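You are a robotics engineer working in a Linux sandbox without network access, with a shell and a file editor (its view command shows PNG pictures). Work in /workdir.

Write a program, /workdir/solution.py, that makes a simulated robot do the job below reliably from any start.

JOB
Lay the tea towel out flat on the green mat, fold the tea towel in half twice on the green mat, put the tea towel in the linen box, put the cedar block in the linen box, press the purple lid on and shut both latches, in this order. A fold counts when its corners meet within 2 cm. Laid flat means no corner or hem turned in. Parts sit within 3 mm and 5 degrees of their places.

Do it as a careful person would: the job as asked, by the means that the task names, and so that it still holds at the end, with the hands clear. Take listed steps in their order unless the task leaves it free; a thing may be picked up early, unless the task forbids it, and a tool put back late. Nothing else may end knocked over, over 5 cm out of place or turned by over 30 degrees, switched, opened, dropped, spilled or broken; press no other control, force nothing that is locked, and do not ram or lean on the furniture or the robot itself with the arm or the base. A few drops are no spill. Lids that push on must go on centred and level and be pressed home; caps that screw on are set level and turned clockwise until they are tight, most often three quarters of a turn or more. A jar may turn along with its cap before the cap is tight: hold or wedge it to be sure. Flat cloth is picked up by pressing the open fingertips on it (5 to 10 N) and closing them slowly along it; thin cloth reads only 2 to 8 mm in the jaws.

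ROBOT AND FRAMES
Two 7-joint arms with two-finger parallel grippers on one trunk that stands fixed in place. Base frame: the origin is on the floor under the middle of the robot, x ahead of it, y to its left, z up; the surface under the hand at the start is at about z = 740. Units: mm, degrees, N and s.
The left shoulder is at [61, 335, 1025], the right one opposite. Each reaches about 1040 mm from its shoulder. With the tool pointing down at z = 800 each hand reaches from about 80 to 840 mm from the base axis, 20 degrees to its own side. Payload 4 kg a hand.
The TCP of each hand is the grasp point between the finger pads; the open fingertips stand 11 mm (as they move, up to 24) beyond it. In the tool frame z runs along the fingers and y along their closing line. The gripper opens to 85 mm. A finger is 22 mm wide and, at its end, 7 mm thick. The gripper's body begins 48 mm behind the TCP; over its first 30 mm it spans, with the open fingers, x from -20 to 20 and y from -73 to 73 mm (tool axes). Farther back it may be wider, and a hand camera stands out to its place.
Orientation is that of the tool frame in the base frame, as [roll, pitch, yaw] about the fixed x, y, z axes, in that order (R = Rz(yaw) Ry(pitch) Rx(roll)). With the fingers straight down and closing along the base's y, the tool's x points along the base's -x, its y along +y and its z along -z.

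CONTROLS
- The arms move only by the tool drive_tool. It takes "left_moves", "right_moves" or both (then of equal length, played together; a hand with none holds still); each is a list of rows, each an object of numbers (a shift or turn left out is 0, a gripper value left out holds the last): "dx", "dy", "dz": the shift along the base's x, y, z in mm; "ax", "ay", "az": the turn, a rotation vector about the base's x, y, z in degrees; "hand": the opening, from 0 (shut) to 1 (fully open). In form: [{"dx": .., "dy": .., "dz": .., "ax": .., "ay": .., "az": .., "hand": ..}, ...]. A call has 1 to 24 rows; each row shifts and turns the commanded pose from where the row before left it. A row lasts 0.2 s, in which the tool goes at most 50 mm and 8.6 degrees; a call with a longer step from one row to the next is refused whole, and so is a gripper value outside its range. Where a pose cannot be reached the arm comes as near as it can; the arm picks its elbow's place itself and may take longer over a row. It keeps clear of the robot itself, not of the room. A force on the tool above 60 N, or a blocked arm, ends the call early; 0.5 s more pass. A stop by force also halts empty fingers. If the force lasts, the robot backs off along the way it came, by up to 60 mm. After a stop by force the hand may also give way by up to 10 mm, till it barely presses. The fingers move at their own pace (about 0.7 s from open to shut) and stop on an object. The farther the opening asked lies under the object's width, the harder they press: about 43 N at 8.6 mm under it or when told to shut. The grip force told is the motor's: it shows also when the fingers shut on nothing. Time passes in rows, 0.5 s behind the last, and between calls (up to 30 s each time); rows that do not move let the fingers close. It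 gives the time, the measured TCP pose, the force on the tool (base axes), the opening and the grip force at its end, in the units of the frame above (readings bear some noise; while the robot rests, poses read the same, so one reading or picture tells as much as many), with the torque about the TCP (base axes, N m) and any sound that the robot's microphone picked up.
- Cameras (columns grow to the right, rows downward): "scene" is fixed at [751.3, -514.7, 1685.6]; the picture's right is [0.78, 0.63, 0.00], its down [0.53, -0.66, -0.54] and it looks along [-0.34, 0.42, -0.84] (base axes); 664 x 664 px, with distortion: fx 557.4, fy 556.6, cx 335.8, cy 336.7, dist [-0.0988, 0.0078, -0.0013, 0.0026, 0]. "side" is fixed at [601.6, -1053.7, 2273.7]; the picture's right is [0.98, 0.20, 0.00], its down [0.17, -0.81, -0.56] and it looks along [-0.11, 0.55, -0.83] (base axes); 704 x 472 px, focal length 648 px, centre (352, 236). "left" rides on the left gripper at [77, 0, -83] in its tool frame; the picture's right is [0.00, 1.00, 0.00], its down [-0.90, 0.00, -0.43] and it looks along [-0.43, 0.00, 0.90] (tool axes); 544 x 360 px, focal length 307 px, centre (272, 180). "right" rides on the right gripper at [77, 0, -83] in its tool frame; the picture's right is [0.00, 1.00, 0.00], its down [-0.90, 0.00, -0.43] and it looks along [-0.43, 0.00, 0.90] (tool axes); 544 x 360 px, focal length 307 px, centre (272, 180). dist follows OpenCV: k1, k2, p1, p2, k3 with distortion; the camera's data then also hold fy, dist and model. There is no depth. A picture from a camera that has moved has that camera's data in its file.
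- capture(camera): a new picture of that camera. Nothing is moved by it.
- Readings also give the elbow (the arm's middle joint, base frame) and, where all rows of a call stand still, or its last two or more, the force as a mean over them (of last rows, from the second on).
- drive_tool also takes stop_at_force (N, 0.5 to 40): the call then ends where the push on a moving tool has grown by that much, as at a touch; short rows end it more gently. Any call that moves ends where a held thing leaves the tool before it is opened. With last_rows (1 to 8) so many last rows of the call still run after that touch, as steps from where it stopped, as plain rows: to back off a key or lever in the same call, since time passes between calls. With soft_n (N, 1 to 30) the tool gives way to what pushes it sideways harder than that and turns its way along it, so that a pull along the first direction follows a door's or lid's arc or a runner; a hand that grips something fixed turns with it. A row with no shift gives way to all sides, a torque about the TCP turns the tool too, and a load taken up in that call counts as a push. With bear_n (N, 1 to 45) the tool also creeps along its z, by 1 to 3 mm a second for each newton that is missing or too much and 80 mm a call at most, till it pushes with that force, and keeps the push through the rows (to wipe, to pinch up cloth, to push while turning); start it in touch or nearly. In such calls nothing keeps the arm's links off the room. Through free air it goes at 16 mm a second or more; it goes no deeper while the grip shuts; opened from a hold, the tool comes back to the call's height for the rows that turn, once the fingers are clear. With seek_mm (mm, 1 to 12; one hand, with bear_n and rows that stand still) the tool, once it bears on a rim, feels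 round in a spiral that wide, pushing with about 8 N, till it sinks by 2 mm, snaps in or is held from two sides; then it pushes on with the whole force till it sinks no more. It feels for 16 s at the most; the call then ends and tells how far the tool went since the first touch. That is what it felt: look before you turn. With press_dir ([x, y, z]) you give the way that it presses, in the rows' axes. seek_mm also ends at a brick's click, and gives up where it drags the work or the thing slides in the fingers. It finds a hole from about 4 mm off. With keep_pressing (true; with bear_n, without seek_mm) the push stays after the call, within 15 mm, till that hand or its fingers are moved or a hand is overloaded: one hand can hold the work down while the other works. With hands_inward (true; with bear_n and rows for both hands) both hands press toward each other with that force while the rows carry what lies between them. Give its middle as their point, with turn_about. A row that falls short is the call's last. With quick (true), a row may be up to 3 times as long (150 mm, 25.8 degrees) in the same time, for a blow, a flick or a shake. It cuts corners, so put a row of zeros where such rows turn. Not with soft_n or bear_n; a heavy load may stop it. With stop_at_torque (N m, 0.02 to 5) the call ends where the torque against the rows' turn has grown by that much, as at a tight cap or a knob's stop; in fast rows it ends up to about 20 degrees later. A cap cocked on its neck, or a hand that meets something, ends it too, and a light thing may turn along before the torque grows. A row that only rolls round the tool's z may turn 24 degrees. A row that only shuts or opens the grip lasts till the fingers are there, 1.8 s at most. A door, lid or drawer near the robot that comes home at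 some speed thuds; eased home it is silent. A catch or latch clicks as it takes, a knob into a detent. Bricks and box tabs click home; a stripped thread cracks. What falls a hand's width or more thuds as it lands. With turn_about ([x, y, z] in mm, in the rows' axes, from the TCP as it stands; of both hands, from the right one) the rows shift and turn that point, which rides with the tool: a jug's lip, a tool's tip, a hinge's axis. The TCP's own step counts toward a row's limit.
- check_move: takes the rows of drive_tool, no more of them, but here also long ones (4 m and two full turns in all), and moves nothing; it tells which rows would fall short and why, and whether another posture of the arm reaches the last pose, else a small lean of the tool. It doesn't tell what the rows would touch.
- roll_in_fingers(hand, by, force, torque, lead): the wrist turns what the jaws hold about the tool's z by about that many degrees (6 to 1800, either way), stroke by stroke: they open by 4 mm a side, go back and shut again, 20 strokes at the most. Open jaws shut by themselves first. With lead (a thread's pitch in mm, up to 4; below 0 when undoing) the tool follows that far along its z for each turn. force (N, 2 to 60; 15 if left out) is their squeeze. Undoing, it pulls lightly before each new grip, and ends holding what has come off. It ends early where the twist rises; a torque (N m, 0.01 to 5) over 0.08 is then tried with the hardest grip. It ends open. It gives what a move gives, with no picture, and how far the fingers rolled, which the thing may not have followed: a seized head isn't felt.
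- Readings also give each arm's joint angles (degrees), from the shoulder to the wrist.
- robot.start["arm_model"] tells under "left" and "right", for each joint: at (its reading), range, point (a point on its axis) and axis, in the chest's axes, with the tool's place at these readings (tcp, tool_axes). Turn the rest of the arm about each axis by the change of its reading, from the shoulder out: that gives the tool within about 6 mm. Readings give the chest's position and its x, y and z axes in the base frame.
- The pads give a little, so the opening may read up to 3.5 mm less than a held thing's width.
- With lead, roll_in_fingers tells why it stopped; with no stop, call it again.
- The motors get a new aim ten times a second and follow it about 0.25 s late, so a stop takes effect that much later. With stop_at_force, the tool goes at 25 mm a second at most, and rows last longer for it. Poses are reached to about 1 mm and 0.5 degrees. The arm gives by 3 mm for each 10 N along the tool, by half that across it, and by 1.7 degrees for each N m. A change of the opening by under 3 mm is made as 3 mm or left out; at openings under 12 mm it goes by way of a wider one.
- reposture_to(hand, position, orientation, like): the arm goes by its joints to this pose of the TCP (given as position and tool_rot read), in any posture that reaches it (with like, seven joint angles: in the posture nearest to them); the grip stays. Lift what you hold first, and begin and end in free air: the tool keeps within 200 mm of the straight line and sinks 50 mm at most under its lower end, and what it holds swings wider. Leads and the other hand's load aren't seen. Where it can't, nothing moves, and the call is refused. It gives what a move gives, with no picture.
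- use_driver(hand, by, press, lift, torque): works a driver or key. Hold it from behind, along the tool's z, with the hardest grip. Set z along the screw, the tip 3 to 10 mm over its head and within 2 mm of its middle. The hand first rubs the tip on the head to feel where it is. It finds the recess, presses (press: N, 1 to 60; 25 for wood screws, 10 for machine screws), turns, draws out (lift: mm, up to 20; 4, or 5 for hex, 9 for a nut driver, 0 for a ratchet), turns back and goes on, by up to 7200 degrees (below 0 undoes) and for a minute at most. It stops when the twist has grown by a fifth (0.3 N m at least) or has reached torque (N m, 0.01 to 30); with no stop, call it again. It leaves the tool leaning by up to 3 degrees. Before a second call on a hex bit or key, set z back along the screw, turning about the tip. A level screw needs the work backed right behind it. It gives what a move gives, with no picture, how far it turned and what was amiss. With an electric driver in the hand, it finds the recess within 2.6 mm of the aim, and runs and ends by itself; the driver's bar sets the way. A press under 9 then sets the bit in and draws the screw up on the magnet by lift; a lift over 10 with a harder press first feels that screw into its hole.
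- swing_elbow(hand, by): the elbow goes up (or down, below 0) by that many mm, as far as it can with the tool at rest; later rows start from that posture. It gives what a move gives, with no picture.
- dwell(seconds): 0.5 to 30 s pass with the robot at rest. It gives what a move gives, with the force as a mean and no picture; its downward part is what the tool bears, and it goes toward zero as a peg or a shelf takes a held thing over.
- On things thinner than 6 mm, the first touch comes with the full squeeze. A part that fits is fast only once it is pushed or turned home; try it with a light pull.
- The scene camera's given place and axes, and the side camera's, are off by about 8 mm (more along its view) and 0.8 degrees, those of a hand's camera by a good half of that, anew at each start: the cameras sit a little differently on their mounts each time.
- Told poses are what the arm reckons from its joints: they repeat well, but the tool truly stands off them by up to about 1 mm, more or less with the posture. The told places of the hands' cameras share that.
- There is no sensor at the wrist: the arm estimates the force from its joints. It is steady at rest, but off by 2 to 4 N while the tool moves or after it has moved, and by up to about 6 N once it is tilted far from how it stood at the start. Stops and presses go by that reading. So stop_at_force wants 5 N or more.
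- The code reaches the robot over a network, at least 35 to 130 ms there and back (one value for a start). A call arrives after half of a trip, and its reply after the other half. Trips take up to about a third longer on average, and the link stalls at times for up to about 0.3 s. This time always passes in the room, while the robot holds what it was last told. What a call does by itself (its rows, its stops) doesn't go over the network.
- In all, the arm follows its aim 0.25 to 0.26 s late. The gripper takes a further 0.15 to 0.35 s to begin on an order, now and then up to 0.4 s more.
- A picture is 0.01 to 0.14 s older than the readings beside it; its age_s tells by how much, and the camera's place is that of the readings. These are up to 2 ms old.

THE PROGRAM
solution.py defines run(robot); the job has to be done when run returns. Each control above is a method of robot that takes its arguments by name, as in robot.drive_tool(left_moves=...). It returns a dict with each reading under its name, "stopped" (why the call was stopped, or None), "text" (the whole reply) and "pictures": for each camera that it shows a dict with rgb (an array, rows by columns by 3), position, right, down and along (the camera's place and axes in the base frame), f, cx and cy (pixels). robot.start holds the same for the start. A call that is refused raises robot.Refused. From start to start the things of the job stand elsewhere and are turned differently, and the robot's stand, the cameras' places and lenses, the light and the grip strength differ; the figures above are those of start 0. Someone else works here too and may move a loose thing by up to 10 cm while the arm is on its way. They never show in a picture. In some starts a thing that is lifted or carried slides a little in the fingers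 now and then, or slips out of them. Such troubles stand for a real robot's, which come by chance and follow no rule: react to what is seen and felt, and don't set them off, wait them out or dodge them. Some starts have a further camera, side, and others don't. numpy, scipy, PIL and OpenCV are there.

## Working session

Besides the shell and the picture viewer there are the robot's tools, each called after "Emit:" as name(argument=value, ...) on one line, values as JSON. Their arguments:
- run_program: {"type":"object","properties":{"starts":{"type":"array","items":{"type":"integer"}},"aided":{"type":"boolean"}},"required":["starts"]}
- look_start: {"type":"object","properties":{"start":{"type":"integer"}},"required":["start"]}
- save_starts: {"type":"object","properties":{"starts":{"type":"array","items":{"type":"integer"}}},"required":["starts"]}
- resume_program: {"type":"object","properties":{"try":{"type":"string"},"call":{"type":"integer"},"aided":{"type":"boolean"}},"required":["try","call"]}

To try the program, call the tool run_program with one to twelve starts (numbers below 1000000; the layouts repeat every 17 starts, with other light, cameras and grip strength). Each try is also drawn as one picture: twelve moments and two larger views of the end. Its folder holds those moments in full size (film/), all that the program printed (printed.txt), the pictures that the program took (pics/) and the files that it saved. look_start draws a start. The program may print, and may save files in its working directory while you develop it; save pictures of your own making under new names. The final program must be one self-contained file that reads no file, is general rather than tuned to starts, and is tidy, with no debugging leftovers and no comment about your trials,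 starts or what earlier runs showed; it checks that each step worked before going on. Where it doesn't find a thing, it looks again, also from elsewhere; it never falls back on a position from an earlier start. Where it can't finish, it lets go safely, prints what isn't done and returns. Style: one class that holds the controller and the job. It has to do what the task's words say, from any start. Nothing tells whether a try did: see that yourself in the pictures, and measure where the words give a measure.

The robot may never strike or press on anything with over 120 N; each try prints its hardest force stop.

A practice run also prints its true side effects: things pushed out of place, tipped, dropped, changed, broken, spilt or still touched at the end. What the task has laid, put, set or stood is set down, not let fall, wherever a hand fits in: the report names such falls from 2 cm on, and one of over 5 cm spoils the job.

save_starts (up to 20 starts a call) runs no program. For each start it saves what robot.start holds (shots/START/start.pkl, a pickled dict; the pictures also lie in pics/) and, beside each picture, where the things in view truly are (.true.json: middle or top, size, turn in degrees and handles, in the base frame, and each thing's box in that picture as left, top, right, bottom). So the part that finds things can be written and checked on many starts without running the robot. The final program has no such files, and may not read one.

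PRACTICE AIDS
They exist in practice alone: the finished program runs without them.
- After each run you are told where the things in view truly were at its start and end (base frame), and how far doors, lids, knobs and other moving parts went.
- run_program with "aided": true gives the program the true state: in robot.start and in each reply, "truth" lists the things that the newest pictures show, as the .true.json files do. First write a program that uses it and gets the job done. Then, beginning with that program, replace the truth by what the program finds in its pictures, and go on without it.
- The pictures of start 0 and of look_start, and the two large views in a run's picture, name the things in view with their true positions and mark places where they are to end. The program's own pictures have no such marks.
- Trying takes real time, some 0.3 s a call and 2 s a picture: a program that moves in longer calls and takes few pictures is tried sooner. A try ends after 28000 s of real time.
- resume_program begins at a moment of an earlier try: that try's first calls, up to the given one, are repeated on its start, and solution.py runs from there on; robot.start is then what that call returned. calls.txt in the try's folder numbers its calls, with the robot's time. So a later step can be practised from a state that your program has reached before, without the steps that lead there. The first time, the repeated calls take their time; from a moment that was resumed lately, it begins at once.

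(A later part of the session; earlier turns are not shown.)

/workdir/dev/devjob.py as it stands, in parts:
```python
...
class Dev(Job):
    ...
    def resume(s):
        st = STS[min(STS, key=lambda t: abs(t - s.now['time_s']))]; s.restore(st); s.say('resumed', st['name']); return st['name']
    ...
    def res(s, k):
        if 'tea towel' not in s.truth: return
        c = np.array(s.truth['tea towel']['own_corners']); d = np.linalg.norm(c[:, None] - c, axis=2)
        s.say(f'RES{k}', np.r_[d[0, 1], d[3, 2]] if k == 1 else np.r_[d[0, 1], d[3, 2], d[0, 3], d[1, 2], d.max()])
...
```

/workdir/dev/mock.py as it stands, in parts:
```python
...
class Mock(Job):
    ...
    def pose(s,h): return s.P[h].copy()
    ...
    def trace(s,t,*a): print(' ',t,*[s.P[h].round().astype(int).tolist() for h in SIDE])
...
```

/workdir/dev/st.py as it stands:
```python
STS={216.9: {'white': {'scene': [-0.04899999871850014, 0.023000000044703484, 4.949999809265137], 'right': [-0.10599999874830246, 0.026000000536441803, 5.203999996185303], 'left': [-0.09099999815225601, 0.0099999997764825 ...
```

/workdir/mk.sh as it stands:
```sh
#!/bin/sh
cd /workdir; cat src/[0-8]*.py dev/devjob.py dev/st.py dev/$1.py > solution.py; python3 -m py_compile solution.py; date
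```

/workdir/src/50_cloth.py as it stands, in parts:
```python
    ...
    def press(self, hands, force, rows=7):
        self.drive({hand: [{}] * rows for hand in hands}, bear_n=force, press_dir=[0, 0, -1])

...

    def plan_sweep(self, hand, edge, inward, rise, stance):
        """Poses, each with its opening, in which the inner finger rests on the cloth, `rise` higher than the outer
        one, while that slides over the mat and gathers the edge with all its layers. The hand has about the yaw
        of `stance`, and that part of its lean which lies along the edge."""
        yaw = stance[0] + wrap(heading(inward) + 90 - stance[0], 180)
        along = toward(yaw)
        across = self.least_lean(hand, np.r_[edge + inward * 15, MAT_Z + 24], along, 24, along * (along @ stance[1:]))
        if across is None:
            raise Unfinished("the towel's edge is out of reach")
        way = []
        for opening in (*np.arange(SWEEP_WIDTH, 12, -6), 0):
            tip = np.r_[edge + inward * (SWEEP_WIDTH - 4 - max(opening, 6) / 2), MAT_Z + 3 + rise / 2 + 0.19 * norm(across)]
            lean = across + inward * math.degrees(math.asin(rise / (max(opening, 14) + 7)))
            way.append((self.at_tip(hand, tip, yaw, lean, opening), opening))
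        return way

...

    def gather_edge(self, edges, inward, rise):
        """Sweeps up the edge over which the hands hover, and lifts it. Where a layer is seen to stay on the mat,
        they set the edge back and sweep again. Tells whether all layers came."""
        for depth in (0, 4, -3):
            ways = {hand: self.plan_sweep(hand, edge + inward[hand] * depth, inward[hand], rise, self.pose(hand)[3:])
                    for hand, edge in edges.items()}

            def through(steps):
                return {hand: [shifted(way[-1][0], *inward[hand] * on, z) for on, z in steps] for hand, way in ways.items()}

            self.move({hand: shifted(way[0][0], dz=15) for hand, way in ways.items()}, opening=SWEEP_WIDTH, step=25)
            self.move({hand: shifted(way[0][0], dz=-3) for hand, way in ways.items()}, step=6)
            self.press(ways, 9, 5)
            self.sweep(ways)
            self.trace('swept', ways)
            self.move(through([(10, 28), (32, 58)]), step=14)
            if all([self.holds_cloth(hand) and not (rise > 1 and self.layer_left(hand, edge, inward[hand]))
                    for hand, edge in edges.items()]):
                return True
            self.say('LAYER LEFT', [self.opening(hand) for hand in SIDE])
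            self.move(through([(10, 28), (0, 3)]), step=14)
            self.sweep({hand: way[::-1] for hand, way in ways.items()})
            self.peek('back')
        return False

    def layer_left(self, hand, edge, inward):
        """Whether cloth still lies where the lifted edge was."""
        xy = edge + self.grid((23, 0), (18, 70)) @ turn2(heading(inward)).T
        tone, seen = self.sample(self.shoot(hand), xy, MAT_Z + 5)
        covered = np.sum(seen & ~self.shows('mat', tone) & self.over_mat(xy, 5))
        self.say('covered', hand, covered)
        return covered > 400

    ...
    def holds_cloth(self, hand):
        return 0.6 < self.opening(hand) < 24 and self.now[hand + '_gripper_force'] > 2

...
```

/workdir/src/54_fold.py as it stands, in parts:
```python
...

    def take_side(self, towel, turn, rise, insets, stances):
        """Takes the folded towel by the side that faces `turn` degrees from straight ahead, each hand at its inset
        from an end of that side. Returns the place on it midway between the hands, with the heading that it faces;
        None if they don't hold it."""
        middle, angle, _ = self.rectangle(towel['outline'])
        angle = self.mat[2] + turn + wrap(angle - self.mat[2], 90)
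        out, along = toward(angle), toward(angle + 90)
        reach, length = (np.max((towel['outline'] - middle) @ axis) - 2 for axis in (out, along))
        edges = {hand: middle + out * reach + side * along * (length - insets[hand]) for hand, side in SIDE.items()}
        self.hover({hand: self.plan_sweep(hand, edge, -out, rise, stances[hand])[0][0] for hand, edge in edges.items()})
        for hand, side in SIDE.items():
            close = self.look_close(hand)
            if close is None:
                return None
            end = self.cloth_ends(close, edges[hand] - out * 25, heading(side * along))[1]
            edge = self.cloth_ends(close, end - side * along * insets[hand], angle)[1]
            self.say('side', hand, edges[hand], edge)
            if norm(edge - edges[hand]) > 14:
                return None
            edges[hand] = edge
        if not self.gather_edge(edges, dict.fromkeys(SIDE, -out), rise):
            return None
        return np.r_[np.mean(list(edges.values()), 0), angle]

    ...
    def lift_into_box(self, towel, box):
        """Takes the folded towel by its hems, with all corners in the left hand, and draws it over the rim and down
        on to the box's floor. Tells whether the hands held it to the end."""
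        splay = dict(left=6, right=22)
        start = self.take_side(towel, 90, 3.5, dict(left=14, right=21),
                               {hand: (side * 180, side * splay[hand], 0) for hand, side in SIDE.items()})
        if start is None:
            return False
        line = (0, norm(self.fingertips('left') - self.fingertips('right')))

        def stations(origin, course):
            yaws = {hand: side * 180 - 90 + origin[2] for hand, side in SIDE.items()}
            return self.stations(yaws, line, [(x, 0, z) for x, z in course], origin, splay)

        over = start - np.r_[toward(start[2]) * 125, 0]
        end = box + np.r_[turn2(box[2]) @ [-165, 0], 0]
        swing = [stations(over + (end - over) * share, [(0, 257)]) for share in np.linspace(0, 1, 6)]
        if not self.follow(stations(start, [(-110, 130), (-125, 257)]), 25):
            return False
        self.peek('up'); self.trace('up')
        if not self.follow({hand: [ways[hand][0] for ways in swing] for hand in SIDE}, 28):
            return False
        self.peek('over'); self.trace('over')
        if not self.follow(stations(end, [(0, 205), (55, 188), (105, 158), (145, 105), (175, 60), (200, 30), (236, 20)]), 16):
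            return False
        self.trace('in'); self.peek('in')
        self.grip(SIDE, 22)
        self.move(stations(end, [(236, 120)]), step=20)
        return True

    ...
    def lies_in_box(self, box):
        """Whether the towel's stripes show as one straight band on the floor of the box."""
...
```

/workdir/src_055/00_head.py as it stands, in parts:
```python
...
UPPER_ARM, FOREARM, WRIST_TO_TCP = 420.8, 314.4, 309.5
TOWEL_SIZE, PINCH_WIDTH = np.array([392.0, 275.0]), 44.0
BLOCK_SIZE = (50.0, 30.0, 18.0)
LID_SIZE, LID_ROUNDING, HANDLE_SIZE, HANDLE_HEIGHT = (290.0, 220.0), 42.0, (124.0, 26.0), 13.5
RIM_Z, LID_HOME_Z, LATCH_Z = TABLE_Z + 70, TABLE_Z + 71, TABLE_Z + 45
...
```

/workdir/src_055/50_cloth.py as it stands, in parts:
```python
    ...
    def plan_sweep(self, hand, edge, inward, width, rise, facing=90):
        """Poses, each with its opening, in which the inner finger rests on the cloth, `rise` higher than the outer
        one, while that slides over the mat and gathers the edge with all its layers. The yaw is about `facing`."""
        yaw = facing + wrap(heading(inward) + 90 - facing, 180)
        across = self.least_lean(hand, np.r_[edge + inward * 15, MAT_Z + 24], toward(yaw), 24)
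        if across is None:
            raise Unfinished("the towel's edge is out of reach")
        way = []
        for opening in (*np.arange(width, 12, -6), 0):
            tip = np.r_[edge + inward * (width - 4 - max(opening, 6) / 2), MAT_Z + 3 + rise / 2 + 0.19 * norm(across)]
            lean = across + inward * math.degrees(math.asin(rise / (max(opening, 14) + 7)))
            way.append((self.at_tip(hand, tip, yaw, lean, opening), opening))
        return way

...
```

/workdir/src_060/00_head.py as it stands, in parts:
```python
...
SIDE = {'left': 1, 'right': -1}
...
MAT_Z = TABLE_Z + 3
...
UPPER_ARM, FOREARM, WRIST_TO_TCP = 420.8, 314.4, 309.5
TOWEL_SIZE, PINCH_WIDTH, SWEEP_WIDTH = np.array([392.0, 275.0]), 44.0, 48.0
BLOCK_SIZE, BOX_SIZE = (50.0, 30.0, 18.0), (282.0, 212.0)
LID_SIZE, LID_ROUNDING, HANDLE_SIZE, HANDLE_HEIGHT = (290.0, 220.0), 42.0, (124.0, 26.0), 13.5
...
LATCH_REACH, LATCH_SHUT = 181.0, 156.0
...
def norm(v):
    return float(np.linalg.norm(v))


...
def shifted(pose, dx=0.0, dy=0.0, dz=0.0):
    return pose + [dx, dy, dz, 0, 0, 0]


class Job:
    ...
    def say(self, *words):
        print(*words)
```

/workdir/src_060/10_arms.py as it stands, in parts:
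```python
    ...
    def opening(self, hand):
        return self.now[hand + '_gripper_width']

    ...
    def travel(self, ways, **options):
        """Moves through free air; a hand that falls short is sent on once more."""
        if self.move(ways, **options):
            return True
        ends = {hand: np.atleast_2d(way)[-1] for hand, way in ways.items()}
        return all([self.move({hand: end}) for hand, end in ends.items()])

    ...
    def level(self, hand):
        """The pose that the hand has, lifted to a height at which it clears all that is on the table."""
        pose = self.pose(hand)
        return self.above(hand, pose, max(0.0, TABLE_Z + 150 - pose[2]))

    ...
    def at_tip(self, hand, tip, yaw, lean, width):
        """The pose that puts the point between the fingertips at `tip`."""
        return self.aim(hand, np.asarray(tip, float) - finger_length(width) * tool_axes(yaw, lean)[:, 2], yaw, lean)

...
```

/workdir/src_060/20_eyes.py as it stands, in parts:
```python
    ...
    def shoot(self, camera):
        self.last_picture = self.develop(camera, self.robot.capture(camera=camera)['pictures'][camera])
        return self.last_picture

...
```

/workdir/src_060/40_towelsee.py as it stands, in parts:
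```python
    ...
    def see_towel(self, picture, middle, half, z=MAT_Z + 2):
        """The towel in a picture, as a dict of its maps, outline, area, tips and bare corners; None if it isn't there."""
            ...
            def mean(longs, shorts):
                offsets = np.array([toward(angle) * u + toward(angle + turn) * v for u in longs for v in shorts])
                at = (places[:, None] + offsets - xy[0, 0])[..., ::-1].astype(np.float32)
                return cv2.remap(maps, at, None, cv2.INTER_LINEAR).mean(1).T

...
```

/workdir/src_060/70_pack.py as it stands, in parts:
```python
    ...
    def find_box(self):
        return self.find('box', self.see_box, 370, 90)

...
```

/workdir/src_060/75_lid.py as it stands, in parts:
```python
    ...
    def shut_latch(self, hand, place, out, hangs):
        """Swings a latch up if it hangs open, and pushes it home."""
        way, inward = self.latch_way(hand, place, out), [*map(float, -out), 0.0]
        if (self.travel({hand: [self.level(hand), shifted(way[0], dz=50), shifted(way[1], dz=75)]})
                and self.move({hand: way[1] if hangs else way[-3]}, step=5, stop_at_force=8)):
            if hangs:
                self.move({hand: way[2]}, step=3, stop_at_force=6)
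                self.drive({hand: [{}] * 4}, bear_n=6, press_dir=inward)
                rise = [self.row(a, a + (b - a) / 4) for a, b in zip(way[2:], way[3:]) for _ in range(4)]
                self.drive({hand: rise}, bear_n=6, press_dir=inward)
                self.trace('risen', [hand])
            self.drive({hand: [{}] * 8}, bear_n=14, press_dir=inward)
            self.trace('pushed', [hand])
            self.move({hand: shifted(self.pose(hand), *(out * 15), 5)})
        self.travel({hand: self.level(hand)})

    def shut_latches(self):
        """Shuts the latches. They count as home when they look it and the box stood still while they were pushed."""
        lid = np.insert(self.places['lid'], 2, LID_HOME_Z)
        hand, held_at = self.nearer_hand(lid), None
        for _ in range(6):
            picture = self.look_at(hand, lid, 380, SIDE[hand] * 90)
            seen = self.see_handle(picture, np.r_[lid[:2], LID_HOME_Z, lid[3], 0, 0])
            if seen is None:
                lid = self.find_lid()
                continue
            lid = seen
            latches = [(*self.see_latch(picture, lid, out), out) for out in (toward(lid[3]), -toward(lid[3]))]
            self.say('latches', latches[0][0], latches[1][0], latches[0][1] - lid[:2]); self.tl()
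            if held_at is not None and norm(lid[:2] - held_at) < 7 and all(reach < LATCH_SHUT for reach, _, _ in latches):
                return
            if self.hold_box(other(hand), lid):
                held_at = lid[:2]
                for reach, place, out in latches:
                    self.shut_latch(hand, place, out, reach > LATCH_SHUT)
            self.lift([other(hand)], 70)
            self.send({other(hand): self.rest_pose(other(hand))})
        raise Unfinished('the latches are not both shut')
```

View /workdir/v/a.png

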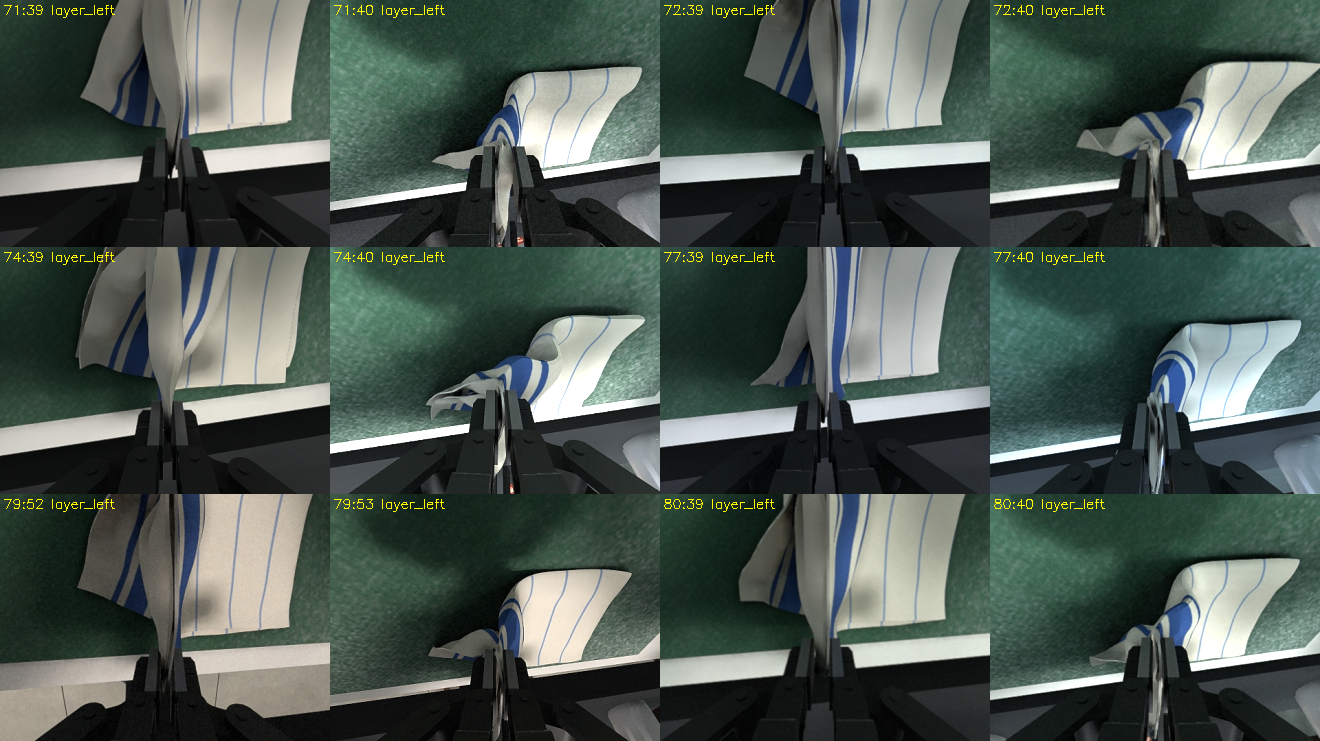

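```bash
cd /workdir && cat > dev/t_st.py <<'E'
import re,glob,sys,json,numpy as np
for run in sys.argv[1:]:
  for r in sorted(glob.glob(f'runs/{run}_*')):
    L=open(r+'/log.txt').read().split('\n'); out=[]
    for i,l in enumerate(L):
        m=re.search(r'STAND (\w+) (\w+) (\S+) (\[.*\])',l)
        if m:
            c=np.array(json.loads(re.search(r'(\[\[\S+) ',L[i-1]).group(1))); d=c-c.mean(0)
            v=[1 if m[1]=='short' else -1,1 if m[2]=='left' else -1]; k=int(np.argmax(d[:,:2]@v))
            out.append(f"{'F' if v[0]>0 else 'N'}{m[2][0].upper()}{'t' if k%2 else '-'} h{c[k,2]-744} g{float(m[3]):.0f}")
            if len(out)==4:
                nxt=next((x for x in L[i+1:] if re.search('FLAT|IRON|TURN|PULL',x)),''); res=''
                if 'FLAT' in nxt: res=next((re.search(r'RES[01].*',x)[0] for x in L[i:] if re.search('RES[01]',x)),'')
                print(r[-2:],re.search(r'cap (\d+)',L[i-1])[1],' | '.join(out),res); out=[]
E
python3 dev/t_st.py 061; echo; awk '/STEP F2/{f=1} f' runs/061_start77/log.txt | grep -E "SHORT|TEXT|\] up|NOTE|ELBOW|unw" | head -n 6 | cut -c1-330; echo; grep -B7 -A1 "F1 False" runs/061_start76/log.txt | cut -c1-260
```

```text
70 33 FLt h12 g6 | FR- h4 g3 | NL- h0 g1 | NRt h0 g1 
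70 38 FLt h11 g6 | FR- h4 g4 | NL- h0 g1 | NRt h0 g1 RES1 [6.7, 12.4]
71 25 FLt h13 g3 | FR- h14 g4 | NL- h0 g1 | NRt h2 g4 RES1 [7.0, 8.3]
72 25 FLt h3 g3 | FR- h0 g3 | NL- h0 g0 | NRt h1 g1 RES1 [4.7, 2.8]
73 35 FLt h4 g4 | FR- h19 g7 | NL- h0 g1 | NRt h0 g1 
73 40 FLt h4 g4 | FR- h17 g11 | NL- h0 g1 | NRt h0 g2 
73 48 FL- h0 g0 | FRt h13 g8 | NLt h11 g11 | NR- h0 g2 
73 54 FL- h0 g1 | FRt h13 g8 | NLt h9 g7 | NR- h0 g2 
74 25 FLt h2 g3 | FR- h7 g5 | NL- h0 g2 | NRt h1 g1 RES1 [3.7, 8.5]
76 26 FLt h0 g1 | FR- h8 g4 | NL- h0 g1 | NRt h4 g3 RES0 [52.2, 22.0, 127.8, 183.0, 183.0]
76 43 FL- h7 g4 | FRt h11 g5 | NLt h0 g1 | NR- h0 g0 RES1 [6.2, 27.4]
77 25 FLt h2 g5 | FR- h9 g4 | NL- h4 g2 | NRt h0 g0 RES1 [4.4, 5.7]
78 34 FLt h19 g14 | FR- h2 g0 | NL- h1 g1 | NRt h0 g2 
78 40 FLt h16 g14 | FR- h4 g2 | NL- h0 g1 | NRt h0 g1 
79 25 FLt h0 g7 | FR- h11 g4 | NL- h0 g2 | NRt h6 g5 
79 38 FLt h0 g4 | FR- h10 g3 | NL- h0 g1 | NRt h0 g3 RES1 [4.9, 1.7]
80 25 FLt h0 g3 | FR- h0 g1 | NL- h2 g2 | NRt h1 g2 RES1 [4.1, 2.4]
81 32 FL- h5 g6 | FRt h18 g8 | NLt h3 g4 | NR- h2 g3 
81 37 FL- h5 g4 | FRt h18 g12 | NLt h3 g4 | NR- h2 g1 
81 45 FLt h11 g3 | FR- h10 g3 | NL- h5 g6 | NRt h0 g2 
81 50 FLt h11 g5 | FR- h10 g5 | NL- h5 g6 | NRt h0 g2 

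[272s 812r] ELBOW left [-5.1, 27.8, 48.0, 88.9, -21.1, 73.1, 35.7] [259.0, 355.0, 1395.0] [-23.9, 23.2, 18.0, 88.6, -7.3, 69.4, 22.7] [210.9, 403.1, 1410.9] None
[289s 871r] SHORT left [261.0, -62.2, 1024.0, 180.0, 6.0, -0.0] err [0.1, 6.7, -55.3, 0.0, -0.1, -0.0] [56, 20, -13, 97, 11, 61, -74] [261.1, -55.5, 968.7, 180.0, 5.9, -0.0]
[289s 871r] SHORT right [378.7, -62.2, 1022.3, -180.0, -22.0, 0.0] err [-0.6, 5.7, -41.2, -0.0, 0.1, 0.1] [50, 33, 31, 80, -24, 91, -16] [378.1, -56.5, 981.1, -180.0, -21.9, 0.1]
[289s 871r] TEXT ['left hand out of reach, approached as far as the arm can: row 8 (row 8: the arm would meet the other arm; short by 13.0 mm and 0.0 degrees)', "left joints allow a turn about the tool's z of: [180.0, -110.0]", "right joints allow a turn about the tool's z of: [0.0, -270.0]"]
[290s 874r] SHORT left [261.0, -62.2, 1024.0, 180.0, 6.0, -0.0] err [0.0, 5.8, -42.7, 0.0, -0.1, -0.0] [56, 19, -13, 95, 11, 63, -73] [261.0, -56.4, 981.3, 180.0, 5.9, -0.0]
[290s 874r] SHORT right [378.7, -62.2, 1022.3, -180.0, -22.0, 0.0] err [0.2, 4.0, -28.7, 0.1, -0.1, 0.1] [50, 32, 31, 79, -23, 93, -17] [378.9, -58.2, 993.6, -179.9, -22.1, 0.1]

[199s 573r] STEP FLAT
[206s 584r] cap 27 left look_close [[312,181,744],[309,-211,748],[584,-214,752],[585,177,744]] 1.0 752.0
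[206s 585r] edge middle left [583.8, -16.2] [581.3, -17.2]
[206s 586r] cap 28 right look_close [[312,181,744],[309,-211,748],[584,-214,752],[585,177,744]] 1.0 752.0
[206s 587r] edge middle right [310.5, -14.2] [305.5, -15.3]
[229s 691r] pinched L [570,-18,769,179,0,0] z=768.9 F=[1.4,0.9,5.9] w=3.6 g=3 j=[24,59,-20,65,21,58,-46] R [320,-15,768,-180,0,0] z=768.3 F=[1.3,0.7,4.4] w=2.7 g=5 j=[58,38,11,114,-14,28,-36] 
[230s 695r] lifted L [569,-17,779,179,0,0] z=779.2 F=[1.4,0.7,-0.9] w=3.3 g=2 j=[24,58,-21,65,21,59,-46] R [320,-16,781,-180,0,0] z=780.6 F=[0.5,1.3,0.2] w=2.7 g=5 j=[58,36,12,113,-14,31,-37] 
[233s 706r] STEP F1 False
[233s 706r] put down ['right']
```

```bash
cd /workdir && for s in 79 80; do echo == $s; awk '/done press the/{f=1} f' runs/061_start$s/log.txt | grep -vE "TEXT|\] cap " | sed -E 's/ z=[0-9.]+//g; s/ w=[0-9.]+ g=[0-9]+//g' | cut -c1-250 | head -n 22; done
```

```text
== 79
[521s 1327r] STEP done press the lid 
[524s 1332r] latches 162.0 163.0 [0.0, 0.0]
[524s 1333r] x lid [526.0, -318.0, 807.0] 180.0 0 box [526.0, -318.0, 775.0] -180.0 latches 118.4 118.4
[537s 1349r] hold [1.2, -1.4, 6.7, -0.1, 0.3, -0.5]
[537s 1349r] hold L [558,-263,838,265,11,-13] F=[-3.8,6.1,26.1] j=[60,66,37,39,-38,64,-120] R [430,-600,990,-200,0,0] F=[0.7,-1.0,1.8] j=[-34,23,2,88,-1,68,17] 
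[552s 1373r] risen R [684,-324,831,-180,1,6] F=[9.9,-3.4,-3.5] j=[-4,53,-4,62,-2,63,2] 
[554s 1377r] pushed R [681,-325,833,-180,1,6] F=[11.7,-3.7,0.0] j=[-4,52,-5,63,-2,62,2] 
[559s 1386r] NOTE stopped in row 9 (right hand): the arm was blocked (hand on the other arm); the commanded pose is now the measured one
[561s 1392r] NOTE stopped in row 5 (right hand): the arm was blocked (hand on the other arm); the commanded pose is now the measured one
[563s 1397r] NOTE stopped in row 2 (left hand): the arm was blocked (hand on the other arm); the commanded pose is now the measured one
[577s 1412r] lid [477.4, -342.7, 809.6, -7.3, 1.0, -0.1]
[579s 1414r] latches 146.0 164.0 [0.0, 0.0]
[579s 1415r] x lid [478.0, -343.0, 807.0] 173.0 0 box [478.0, -343.0, 775.0] 173.0 latches 119.8 -0.0
[592s 1427r] hold [0.8, -2.1, 6.9, -0.1, 0.9, -0.8]
[592s 1427r] hold L [516,-293,838,261,10,-14] F=[-4.8,5.2,25.7] j=[64,65,36,41,-37,62,-120] R [429,-600,991,-200,0,0] F=[0.7,-2.2,2.3] j=[-35,23,1,88,-1,69,17] 
[600s 1437r] pushed R [634,-369,827,-188,2,6] F=[11.3,-3.6,0.5] j=[-9,47,-4,76,-3,55,0] 
[617s 1466r] risen R [322,-338,825,-187,4,36] F=[-7.8,-2.4,-2.7] j=[-49,33,-14,132,-37,39,62] 
[619s 1470r] pushed R [326,-338,825,-187,4,36] F=[-13.7,-4.9,1.9] j=[-48,34,-14,131,-36,40,61] 
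[622s 1476r] SHORT left [521.5, -295.1, 907.9, 260.8, 11.1, -14.5] err [-8.3, 4.8, -29.8, 0.1, -1.7, 1.4] [63, 63, 36, 37, -35, 69, -122] [513.2, -290.3, 878.1, 260.8, 9.4, -13.0]
[631s 1488r] latches 146.0 148.0 [0.0, 0.0]
[631s 1489r] x lid [477.0, -343.0, 807.0] 173.0 0 box [477.0, -343.0, 775.0] 173.0 latches -0.0 -0.0
[631s 1489r] STEP done shut both latc
== 80
[454s 1147r] STEP done press the lid 
[458s 1150r] latches 161.0 162.0 [0.0, 0.0]
[458s 1151r] x lid [426.0, -319.0, 807.0] 180.0 0 box [426.0, -319.0, 775.0] 180.0 latches 118.4 118.4
[470s 1161r] hold [1.7, -1.4, 5.8, 0.0, 0.7, -0.4]
[470s 1161r] hold L [462,-267,838,259,4,-5] F=[-3.2,6.2,25.9] j=[66,65,36,39,-34,74,-122] R [431,-600,990,-200,0,0] F=[-0.6,-1.1,0.4] j=[-32,23,5,87,-2,69,18] 
[485s 1179r] risen R [583,-325,831,-180,1,6] F=[9.4,-2.4,-3.5] j=[-5,41,-4,88,-3,49,4] 
[487s 1184r] pushed R [579,-327,832,-181,1,6] F=[12.7,-5.7,-3.5] j=[-5,40,-4,90,-3,48,4] 
[492s 1194r] NOTE stopped in row 8 (right hand): the arm was blocked; the commanded pose is now the measured one
[507s 1211r] latches 145.0 160.0 [0.0, 0.0]
[507s 1212r] x lid [413.0, -331.0, 807.0] 176.0 0 box [413.0, -331.0, 775.0] 176.0 latches 120.0 -0.0
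[520s 1226r] hold [0.6, -1.2, 5.8, 0.1, 0.7, -0.6]
[520s 1226r] hold L [451,-281,838,258,5,-7] F=[-2.8,6.2,26.2] j=[68,64,36,42,-35,71,-121] R [428,-600,990,-200,0,0] F=[0.2,-1.4,-0.2] j=[-35,23,1,88,0,69,17] 
[528s 1240r] pushed R [568,-349,827,-185,2,6] F=[10.2,-5.7,0.9] j=[-10,40,-7,92,-1,46,1] 
[546s 1271r] risen R [256,-338,821,-184,3,48] F=[-10.2,-3.9,1.5] j=[-64,42,-16,134,-29,44,73] 
[548s 1277r] pushed R [259,-338,821,-184,3,48] F=[-13.1,-4.9,1.0] j=[-64,42,-16,134,-29,45,73] 
[551s 1282r] SHORT left [457.2, -282.6, 907.8, 257.5, 5.9, -8.0] err [-7.2, 3.4, -25.0, -0.0, -1.3, 1.0] [67, 62, 36, 37, -33, 77, -122] [450.0, -279.2, 882.8, 257.5, 4.6, -7.0]
[560s 1291r] latches 145.0 146.0 [0.0, 0.0]
[560s 1292r] x lid [412.0, -329.0, 807.0] 174.0 0 box [412.0, -329.0, 775.0] 174.0 latches -0.0 -0.0
[560s 1292r] STEP done shut both latc
[564s 1296r] x lid [412.0, -329.0, 807.0] 174.0 0 box [412.0, -329.0, 775.0] 174.0 latches -0.0 -0.0
[564s 1296r] RES5 [169.7, 15.3, 13.3, 158.6, 169.7]
```

```bash
cd /workdir && python3 - <<'E'
def sub(f,a,b):
    t=open(f).read(); assert t.count(a)==1,(f,a,t.count(a)); open(f,'w').write(t.replace(a,b))
f='src/50_cloth.py'
sub(f,'''    def plan_sweep(self, hand, edge, inward, rise, stance):
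        """Poses, each with its opening, in which the inner finger rests on the cloth, `rise` higher than the outer
        one, while that slides over the mat and gathers the edge with all its layers. The hand has about the yaw
        of `stance`, and that part of its lean which lies along the edge."""
''','''    def plan_sweep(self, hand, edge, inward, layers, stance):
        """Poses, each with its opening, in which the inner finger rests on so many layers of cloth while the outer
        one slides over the mat and gathers their edge. The hand has about the yaw of `stance`, and that part of
        its lean which lies along the edge."""
        width, rise = SWEEPS[layers]
''')
sub(f,'''np.arange(SWEEP_WIDTH, 12, -6), 0):
            tip = np.r_[edge + inward * (SWEEP_WIDTH - 4''','''np.arange(width, 12, -6), 0):
            tip = np.r_[edge + inward * (width - 4''')
sub(f,"def gather_edge(self, edges, inward, rise):","def gather_edge(self, edges, inward, layers):")
sub(f,"inward[hand], rise, self.pose(hand)[3:])","inward[hand], layers, self.pose(hand)[3:])")
sub(f,"opening=SWEEP_WIDTH, step=25)","opening=SWEEPS[layers][0], step=25)")
sub(f,"            self.press(ways, 9, 5)\n","            self.press(ways, 9, 5)\n            self.trace('pressed', ways)\n")
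sub(f,"not (rise > 1 and","not (layers > 1 and")
sub(f,"return 0.6 < self.opening(hand) < 24 and self.now[hand + '_gripper_force'] > 2","return 0.6 < self.opening(hand) < (24 if self.now[hand + '_gripper_force'] > 2 else 10)")
f='src/00_head.py'
sub(f,"TOWEL_SIZE, PINCH_WIDTH, SWEEP_WIDTH = np.array([392.0, 275.0]), 44.0, 48.0\n","TOWEL_SIZE, PINCH_WIDTH = np.array([392.0, 275.0]), 44.0\nSWEEPS = {1: (48.0, 1.0), 2: (48.0, 2.0), 4: (57.0, 6.0)}   # by layers: the opening, and the inner finger's height\n")
f='src/54_fold.py'
sub(f,"def take_side(self, towel, turn, rise, insets, stances):","def take_side(self, towel, turn, layers, insets, stances):")
sub(f,"-out, rise, stances[hand])","-out, layers, stances[hand])")
sub(f,"dict.fromkeys(SIDE, -out), rise)","dict.fromkeys(SIDE, -out), layers)")
sub(f,"self.take_side(towel, 90, 3.5,","self.take_side(towel, 90, 4,")
f='src/75_lid.py'
sub(f,'''                    self.shut_latch(hand, place, out, reach > LATCH_SHUT)
''','''                    self.shut_latch(hand, place, out, reach > LATCH_SHUT)
                    self.travel({hand: shifted(self.pose(hand), dy=SIDE[hand] * 150)})
''')
sub(f,"[self.level(hand), shifted(way[0], dz=50), shifted(way[1], dz=75)]","[self.level(hand), shifted(way[0], dy=SIDE[hand] * 120, dz=50), shifted(way[0], dz=50), shifted(way[1], dz=75)]")
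E
cat dev/mkst.py; cat dev/e58.py; grep -n "cap 3[4-8]" runs/061_start72/log.txt | cut -c1-100; python3 dev/mkst.py 061_start72:35 061_start80:35 061_start74:35 061_start71:35
```

```text
import sys; sys.path.insert(0,'/workdir/dev')
from off import *
# usage: mkst.py 040_start30:17 ...  -> dev/st.py (calibration by time) and the call numbers
out={}
for a in sys.argv[1:]:
    r,n=a.split(':'); c=pickle.load(open(f'runs/{r}/c{int(n):03d}.pkl','rb'))
    calls=[l for l in open(f'runs/{r}/calls.txt') if 'capture' in l]
    f=lambda v:np.round(v,3).tolist()
    out[float(c['last']['time_s'])]=dict(white={k:f(v) for k,v in c['white'].items()},mount_error={k:f(v) for k,v in c['mount_error'].items()},mat=f(c['mat']),mat_size=f(c['mat_size']),name=a)
    print(a,c['last']['time_s'],calls[int(n)-1][:60].strip())
open('dev/st.py','w').write('STS='+repr(out)+'\n')
def run(robot):
    s = Dev(robot); s.resume()
    try:
        t = s.see_towel(s.shoot('left'), s.mat[:2], (230, 290))
        s.places['box'] = s.mat + [35, -348, 0]
        box = s.find_box()
        s.say('IN', s.lift_into_box(t, box))
        s.lies_in_box(s.find_box()); s.res(3); s.say(box, s.places['box'])
    except Exception:
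        import traceback; s.say(traceback.format_exc()[-600:])
73:[256s 785r] cap 34 scene sprung [[255,111,746],[255,109,744],[255,105,761],[251,98,758]] 0.3 766.
75:[266s 801r] cap 35 left look_at_mat [[255,111,746],[255,109,744],[243,103,754],[242,104,753]] 0.3
78:[272s 808r] cap 36 right look_at [[255,111,746],[255,109,744],[243,103,754],[242,104,753]] 0.3 76
80:[278s 814r] cap 37 left look_close [[255,111,746],[255,109,744],[243,103,754],[242,104,753]] 0.3 
82:[278s 815r] cap 38 right look_close [[255,111,746],[255,109,744],[243,103,754],[242,104,753]] 0.3
061_start72:35 266.3 127 266.4 s capture
061_start80:35 263.9 143 264.0 s capture
061_start74:35 260.2 129 260.4 s capture
061_start71:35 268.6 130 268.7 s capture
```

```bash
cd /workdir && cat > dev/e62.py <<'E'
def run(robot):
    s = Dev(robot); s.resume()
    try:
        t = s.see_towel(s.shoot('left'), s.mat[:2], (230, 290))
        s.places['box'] = s.mat + [35, -348, 0]
        box = s.find_box()
        old = s.layer_left
        def layer_left(*a):
            if old(*a): raise TimeoutError
        s.layer_left = layer_left
        s.say('IN', s.lift_into_box(t, box))
        s.lies_in_box(s.find_box()); s.res(3); s.say(box, s.places['box'])
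    except Exception:
        import traceback; s.say(traceback.format_exc()[-300:])
E
./mk.sh e62
```

```text
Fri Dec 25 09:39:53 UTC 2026
```

Emit:
resume_program(try="061_start72", call=127, aided=true)

```text
start 72: the program ran to its end; ended at 319 s after 28 calls; force stops 0; side effects: none; picture: runs/062_start72/film.png
truly, at the start (base frame, mm): tea towel middle [728.0, 49.0, 762.0], its own corners [[764.0, 155.0, 741.0], [674.0, 38.0, 742.0], [698.0, -61.0, 741.0], [778.0, 97.0, 742.0]], 18% lying open; green mat top [390.0, 30.0, 743.0], turned -90.0 degrees; linen box top [425.0, -318.0, 744.0], turned -180.0 degrees; cedar block middle [720.0, 334.0, 749.0], turned -77.0 degrees; linen box lid middle [390.0, 388.0, 749.0], turned -180.0 degrees; linen box middle [425.0, -318.0, 775.0], turned -180.0 degrees; linen box left latch middle [589.0, -318.0, 784.0], turned to 118.0 degrees (shut 0.0, open 120.0); linen box right latch middle [262.0, -318.0, 784.0], turned to 118.0 degrees (shut 0.0, open 120.0); tennis ball middle [703.0, -185.0, 778.0], turned 106.0 degrees; ball dish middle [703.0, -185.0, 755.0], turned -74.0 degrees
truly, at the end (base frame, mm): tea towel middle [438.0, -338.0, 753.0], its own corners [[529.0, -268.0, 744.0], [458.0, -340.0, 744.0], [530.0, -264.0, 748.0], [531.0, -258.0, 746.0]], 26% lying open; green mat top [390.0, 30.0, 743.0], turned -90.0 degrees; linen box top [425.0, -318.0, 744.0], turned -180.0 degrees; cedar block middle [720.0, 334.0, 749.0], turned -77.0 degrees; linen box lid middle [390.0, 388.0, 749.0], turned -180.0 degrees; linen box middle [425.0, -318.0, 775.0], turned -180.0 degrees; linen box left latch middle [589.0, -318.0, 784.0], turned to 118.2 degrees (shut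 0.0, open 120.0); linen box right latch middle [262.0, -318.0, 784.0], turned to 118.2 degrees (shut 0.0, open 120.0); pawn middle [395.0, 777.0, 760.0], turned -83.0 degrees; die middle [452.0, 777.0, 751.0], turned -85.0 degrees; dice shaker middle [515.0, 777.0, 760.0], turned -87.0 degrees; counter tub middle [452.0, 833.0, 757.0], turned -92.0 degrees; pawn middle [395.0, 833.0, 760.0], turned -97.0 degrees; card pack middle [512.0, 865.0, 761.0], turned -94.0 degrees; counter tub middle [452.0, 889.0, 757.0], turned -93.0 degrees; yellow t-shirt middle [725.0, -584.0, 776.0], its own corners (two of the hem, then the upper outer ends) [[656.0, -586.0, 745.0], [713.0, -584.0, 745.0], [753.0, -681.0, 745.0], [664.0, -506.0, 750.0]], the middle of its top edge [832.0, -599.0, 746.0], 21% lying open
truly, parts that move: linen box left latch turns from 0 (shut) to 120 (open) degrees: 118 at the start, 118 to 118.2 on the way, 118.2 at the end; linen box right latch turns from 0 (shut) to 120 (open) degrees: 118 at the start, 118 to 118.2 on the way, 118.2 at the end
```

```bash
cd /workdir; cat > dev/lg.sh <<'E'
#!/bin/sh
grep -vE "TEXT|look_at |look_close" /workdir/runs/$1/log.txt | cut -d']' -f2- | sed -E 's/ j=\[[^]]*\]//g' | cut -c1-${2:-190}
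E
sh dev/lg.sh 062_start72; python3 dev/t_caps.py 062 330 4 72:5,6,7,10
```

```text
 resumed 061_start72:35
 cap 1 left run [[255,111,746],[255,109,744],[243,103,754],[242,104,753]] 0.3 764.0
 ELBOW left [-4.4, 28.2, 49.7, 89.1, -22.3, 73.2, 37.3] [261.9, 352.9, 1393.3] [-19.9, 23.8, 24.5, 88.6, -10.4, 69.9, 26.1] [219.8, 394.0, 1409.0] None
 side left [256.2, 110.2] [253.7, 108.6]
 side right [361.7, 113.8] [355.2, 113.6]
 pressed L [252,86,766,182,6,-5] z=766.3 F=[0.8,0.0,8.9] w=57.3 g=2 R [363,93,767,-178,-22,-6] z=767.0 F=[-1.2,-0.5,8.8] w=58.4 g=2 
 swept L [252,68,770,182,7,-16] z=769.6 F=[0.1,3.4,9.2] w=7.6 g=14 R [366,75,772,-178,-21,-17] z=771.5 F=[0.3,5.6,10.5] w=12.0 g=39 
 cap 5 left layer_left [[261,27,803],[296,84,763],[250,29,811],[249,27,807]] 0.2 829.0
 covered left 337
 cap 6 right layer_left [[261,27,803],[296,83,762],[250,29,811],[249,27,807]] 0.2 830.0
 covered right 30
 cap 7 scene up [[263,-12,996],[342,33,920],[252,-13,1006],[251,-13,1001]] 0.1 1024.0
 up L [255,-15,1024,182,6,0] z=1024.4 F=[0.1,0.6,-1.0] w=7.1 g=14 R [368,-12,1022,-178,-22,-1] z=1022.5 F=[1.8,-0.1,-0.5] w=11.2 g=36 
 cap 8 scene over [[263,-272,994],[306,-331,921],[263,-264,1005],[262,-263,997]] 0.1 1025.0
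 over L [261,-265,1023,90,0,-6] z=1022.7 F=[0.5,2.1,0.2] w=6.9 g=12 R [259,-378,1023,-270,0,22] z=1022.6 F=[1.4,3.3,-0.2] w=11.2 g=34 
 in L [496,-264,788,90,1,-8] z=787.7 F=[0.9,-0.4,-0.1] w=6.9 g=11 R [497,-378,785,-270,0,22] z=785.4 F=[1.4,2.2,-0.8] w=11.2 g=35 
 cap 9 scene in [[498,-271,758],[459,-341,744],[498,-263,769],[497,-262,762]] 0.2 788.0
 IN True
 ELBOW right [10.0, 39.7, 48.7, 99.1, -48.4, 75.3, -32.9] [330.0, -290.1, 1345.1] [-2.1, 34.7, 28.2, 98.6, -38.3, 67.0, -42.1] [300.9, -345.0, 1368.9] None
 CHECK stripes 3142 3084 [139.8, 41.8]
 RES3 [101.1, 6.4, 10.4, 104.8, 109.8]
 [425.2, -318.4, 0.0] [425.7, -318.2, 0.1]
```

View /workdir/v/a.png

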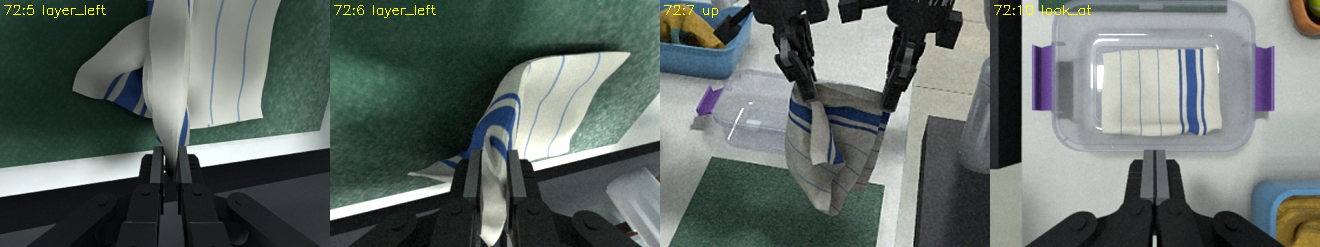

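```bash
cd /workdir && sed -i 's/splay = dict(left=6, right=22)/splay = dict(left=0, right=27)/; s/dict(left=14, right=21)/dict(left=33, right=17)/' src/54_fold.py && sed -i 's/return covered > 400/return covered > 250/' src/50_cloth.py && ./mk.sh e62
```

```text
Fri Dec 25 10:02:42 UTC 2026
```

Emit:
resume_program(try="061_start72", call=127, aided=true)

```text
start 72: the program ran to its end; ended at 289 s after 13 calls; force stops 2, the hardest at 67 N; side effects: tea towel is still touched; picture: runs/063_start72/film.png
truly, at the start (base frame, mm): tea towel middle [728.0, 49.0, 762.0], its own corners [[764.0, 155.0, 741.0], [674.0, 38.0, 742.0], [698.0, -61.0, 741.0], [778.0, 97.0, 742.0]], 18% lying open; green mat top [390.0, 30.0, 743.0], turned -90.0 degrees; linen box top [425.0, -318.0, 744.0], turned -180.0 degrees; cedar block middle [720.0, 334.0, 749.0], turned -77.0 degrees; linen box lid middle [390.0, 388.0, 749.0], turned -180.0 degrees; linen box middle [425.0, -318.0, 775.0], turned -180.0 degrees; linen box left latch middle [589.0, -318.0, 784.0], turned to 118.0 degrees (shut 0.0, open 120.0); linen box right latch middle [262.0, -318.0, 784.0], turned to 118.0 degrees (shut 0.0, open 120.0); tennis ball middle [703.0, -185.0, 778.0], turned 106.0 degrees; ball dish middle [703.0, -185.0, 755.0], turned -74.0 degrees
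truly, at the end (base frame, mm): tea towel middle [316.0, 8.0, 754.0], its own corners [[258.0, 59.0, 758.0], [272.0, 102.0, 744.0], [259.0, 56.0, 769.0], [253.0, 55.0, 768.0]], 23% lying open; green mat top [390.0, 30.0, 743.0], turned -90.0 degrees; linen box top [425.0, -318.0, 744.0], turned -180.0 degrees; cedar block middle [720.0, 334.0, 749.0], turned -77.0 degrees; linen box lid middle [390.0, 388.0, 749.0], turned -180.0 degrees; linen box middle [425.0, -318.0, 775.0], turned -180.0 degrees; linen box right latch middle [262.0, -318.0, 784.0], turned to 118.0 degrees (shut 0.0, open 120.0); tennis ball middle [703.0, -185.0, 778.0], turned 106.0 degrees; ball dish middle [703.0, -185.0, 755.0], turned -74.0 degrees; linen box left latch middle [589.0, -318.0, 784.0], turned to 118.0 degrees (shut 0.0, open 120.0)
truly, parts that move: linen box left latch turns from 0 (shut) to 120 (open) degrees: 118 at the start, 118 to 118 on the way, 118 at the end; linen box right latch turns from 0 (shut) to 120 (open) degrees: 118 at the start, 118 to 118 on the way, 118 at the end
```

```bash
cd /workdir; sh dev/lg.sh 063_start72 170; python3 dev/t_caps.py 063 330 4 72:5,6,7,10 || python3 dev/t_caps.py 063 330 4 72:3,5
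```

```text
 resumed 061_start72:35
 cap 1 left run [[255,111,746],[255,109,744],[243,103,754],[242,104,753]] 0.3 764.0
 ELBOW left [-4.3, 28.1, 49.7, 89.4, -22.0, 72.9, 37.5] [262.0, 353.0, 1393.9] [-19.8, 23.7, 24.4, 88.8, -10.1, 69.7, 26.2] [218.8, 394.0, 1409.0] None
 side left [275.0, 110.1] [269.6, 108.4]
 side right [365.2, 113.9] [360.7, 114.2]
 NOTE stopped in row 4 (left hand): the force on the tool passed its limit at 67 N (the readings are from after the stop) (hand on the other arm); the commanded pose is n
 SHORT left [270.7, 85.7, 765.5, 182.4, -0.3, -5.4] err [3.4, 10.4, 0.9, 3.1, 0.7, -1.5] [36, 32, -7, 135, -5, 7, -43] [274.1, 96.1, 766.4, 185.5, 0.4, -6.9]
 pressed L [274,96,766,186,0,-7] z=765.9 F=[2.1,20.3,9.7] w=57.5 g=2 R [372,84,770,-177,-26,-5] z=770.3 F=[-3.9,-19.3,8.3] w=58.0 g=1 
 swept L [275,76,770,186,0,-18] z=769.7 F=[3.5,25.8,12.1] w=4.8 g=11 R [375,66,776,-177,-26,-16] z=775.7 F=[-1.4,-16.1,11.5] w=2.0 g=39 
 NOTE stopped in row 4 (left hand): the force on the tool passed its limit at 60 N (the readings are from after the stop) (hand on the other arm); the commanded pose is n
 cap 5 left layer_left [[258,59,758],[272,102,744],[259,56,769],[253,55,768]] 0.2 791.0
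 covered left 1994
 ) and not (layers > 1 and self.layer_left(hand, edge, inward[hand]))
                                                           ~~~~~~~~~~~~~~~^^^^^^^^^^^^^^^^^^^^^^^^^^
  File "solution.py", line 1756, in layer_left
    if old(*a): raise TimeoutError
                ^^^^^^^^^^^^^^^^^^
TimeoutError
Traceback (most recent call last):
  File "/workdir/dev/t_caps.py", line 8, in <module>
    c=pickle.load(open(f'{r}/c{i:03d}.pkl','rb')); p=dev(j,c); T=tr(c,'tea towel'); H=size*3//4
                  ~~~~^^^^^^^^^^^^^^^^^^^^^^^^^^
FileNotFoundError: [Errno 2] No such file or directory: 'runs/063_start72/c006.pkl'
```

View /workdir/v/a.png

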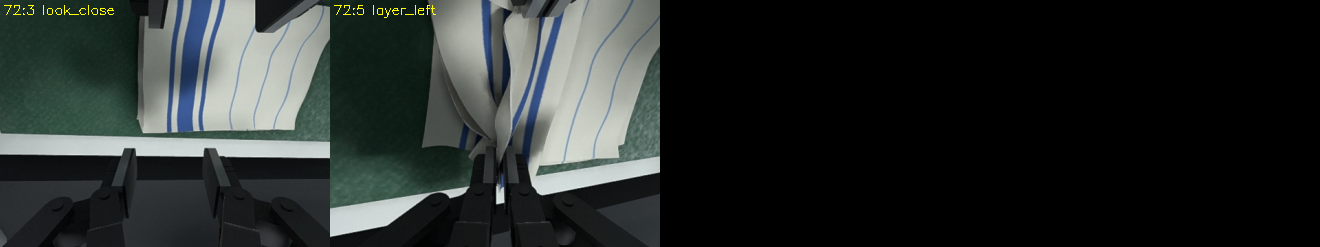

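```bash
cd /workdir && python3 - <<'E'
def sub(f,a,b):
    t=open(f).read(); assert t.count(a)==1,(f,a,t.count(a)); open(f,'w').write(t.replace(a,b))
f='src/50_cloth.py'
sub(f,'''            tip = np.r_[edge + inward * (width - 4 - max(opening, 6) / 2), MAT_Z + 3 + rise / 2 + 0.19 * norm(across)]
            lean = across + inward * math.degrees(math.asin(rise / (max(opening, 14) + 7)))
            way.append((self.at_tip(hand, tip, yaw, lean, opening), opening))
''','''            half, tilt = max(opening, 6) / 2, min(rise / (max(opening, 14) + 7), 0.095)
            tip = np.r_[edge + inward * (width - 4 - half), MAT_Z + 3 + (half + 7) * tilt + 0.19 * norm(across)]
            way.append((self.at_tip(hand, tip, yaw, across + inward * math.degrees(tilt), opening), opening))
''')
sub('src/00_head.py',"(57.0, 6.0)","(57.0, 4.5)")
sub('src/54_fold.py',"dict(left=33, right=17)","dict(left=24, right=11)")
sub('src/54_fold.py',"left=0, right=27","left=0, right=29")
E
./mk.sh e62
```

```text
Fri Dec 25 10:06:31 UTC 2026
```

Emit:
resume_program(try="061_start72", call=127, aided=true)

```text
start 72: the program ran to its end; ended at 313 s after 27 calls; force stops 0; side effects: none; picture: runs/064_start72/film.png
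truly, at the start (base frame, mm): tea towel middle [728.0, 49.0, 762.0], its own corners [[764.0, 155.0, 741.0], [674.0, 38.0, 742.0], [698.0, -61.0, 741.0], [778.0, 97.0, 742.0]], 18% lying open; green mat top [390.0, 30.0, 743.0], turned -90.0 degrees; linen box top [425.0, -318.0, 744.0], turned -180.0 degrees; cedar block middle [720.0, 334.0, 749.0], turned -77.0 degrees; linen box lid middle [390.0, 388.0, 749.0], turned -180.0 degrees; linen box middle [425.0, -318.0, 775.0], turned -180.0 degrees; linen box left latch middle [589.0, -318.0, 784.0], turned to 118.0 degrees (shut 0.0, open 120.0); linen box right latch middle [262.0, -318.0, 784.0], turned to 118.0 degrees (shut 0.0, open 120.0); tennis ball middle [703.0, -185.0, 778.0], turned 106.0 degrees; ball dish middle [703.0, -185.0, 755.0], turned -74.0 degrees
truly, at the end (base frame, mm): tea towel middle [454.0, -318.0, 749.0], its own corners [[545.0, -263.0, 746.0], [544.0, -263.0, 744.0], [540.0, -258.0, 752.0], [544.0, -252.0, 755.0]], 25% lying open; green mat top [390.0, 30.0, 743.0], turned -90.0 degrees; linen box top [430.0, -321.0, 744.0], turned -180.0 degrees; cedar block middle [720.0, 334.0, 749.0], turned -77.0 degrees; linen box lid middle [390.0, 388.0, 749.0], turned -180.0 degrees; linen box middle [430.0, -321.0, 775.0], turned -180.0 degrees; linen box left latch middle [594.0, -320.0, 784.0], turned to 118.2 degrees (shut 0.0, open 120.0); linen box right latch middle [267.0, -321.0, 784.0], turned to 118.2 degrees (shut 0.0, open 120.0); pawn middle [395.0, 777.0, 760.0], turned -83.0 degrees; die middle [452.0, 777.0, 751.0], turned -85.0 degrees; dice shaker middle [515.0, 777.0, 760.0], turned -87.0 degrees; counter tub middle [452.0, 833.0, 757.0], turned -92.0 degrees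; pawn middle [395.0, 833.0, 760.0], turned -97.0 degrees; card pack middle [512.0, 865.0, 761.0], turned -94.0 degrees; counter tub middle [452.0, 889.0, 757.0], turned -93.0 degrees; yellow t-shirt middle [725.0, -584.0, 776.0], its own corners (two of the hem, then the upper outer ends) [[656.0, -586.0, 745.0], [713.0, -584.0, 745.0], [753.0, -681.0, 745.0], [664.0, -506.0, 750.0]], the middle of its top edge [832.0, -599.0, 746.0], 21% lying open
truly, parts that move: linen box left latch turns from 0 (shut) to 120 (open) degrees: 118 at the start, 118 to 118.2 on the way, 118.2 at the end; linen box right latch turns from 0 (shut) to 120 (open) degrees: 118 at the start, 118 to 118.2 on the way, 118.2 at the end
```

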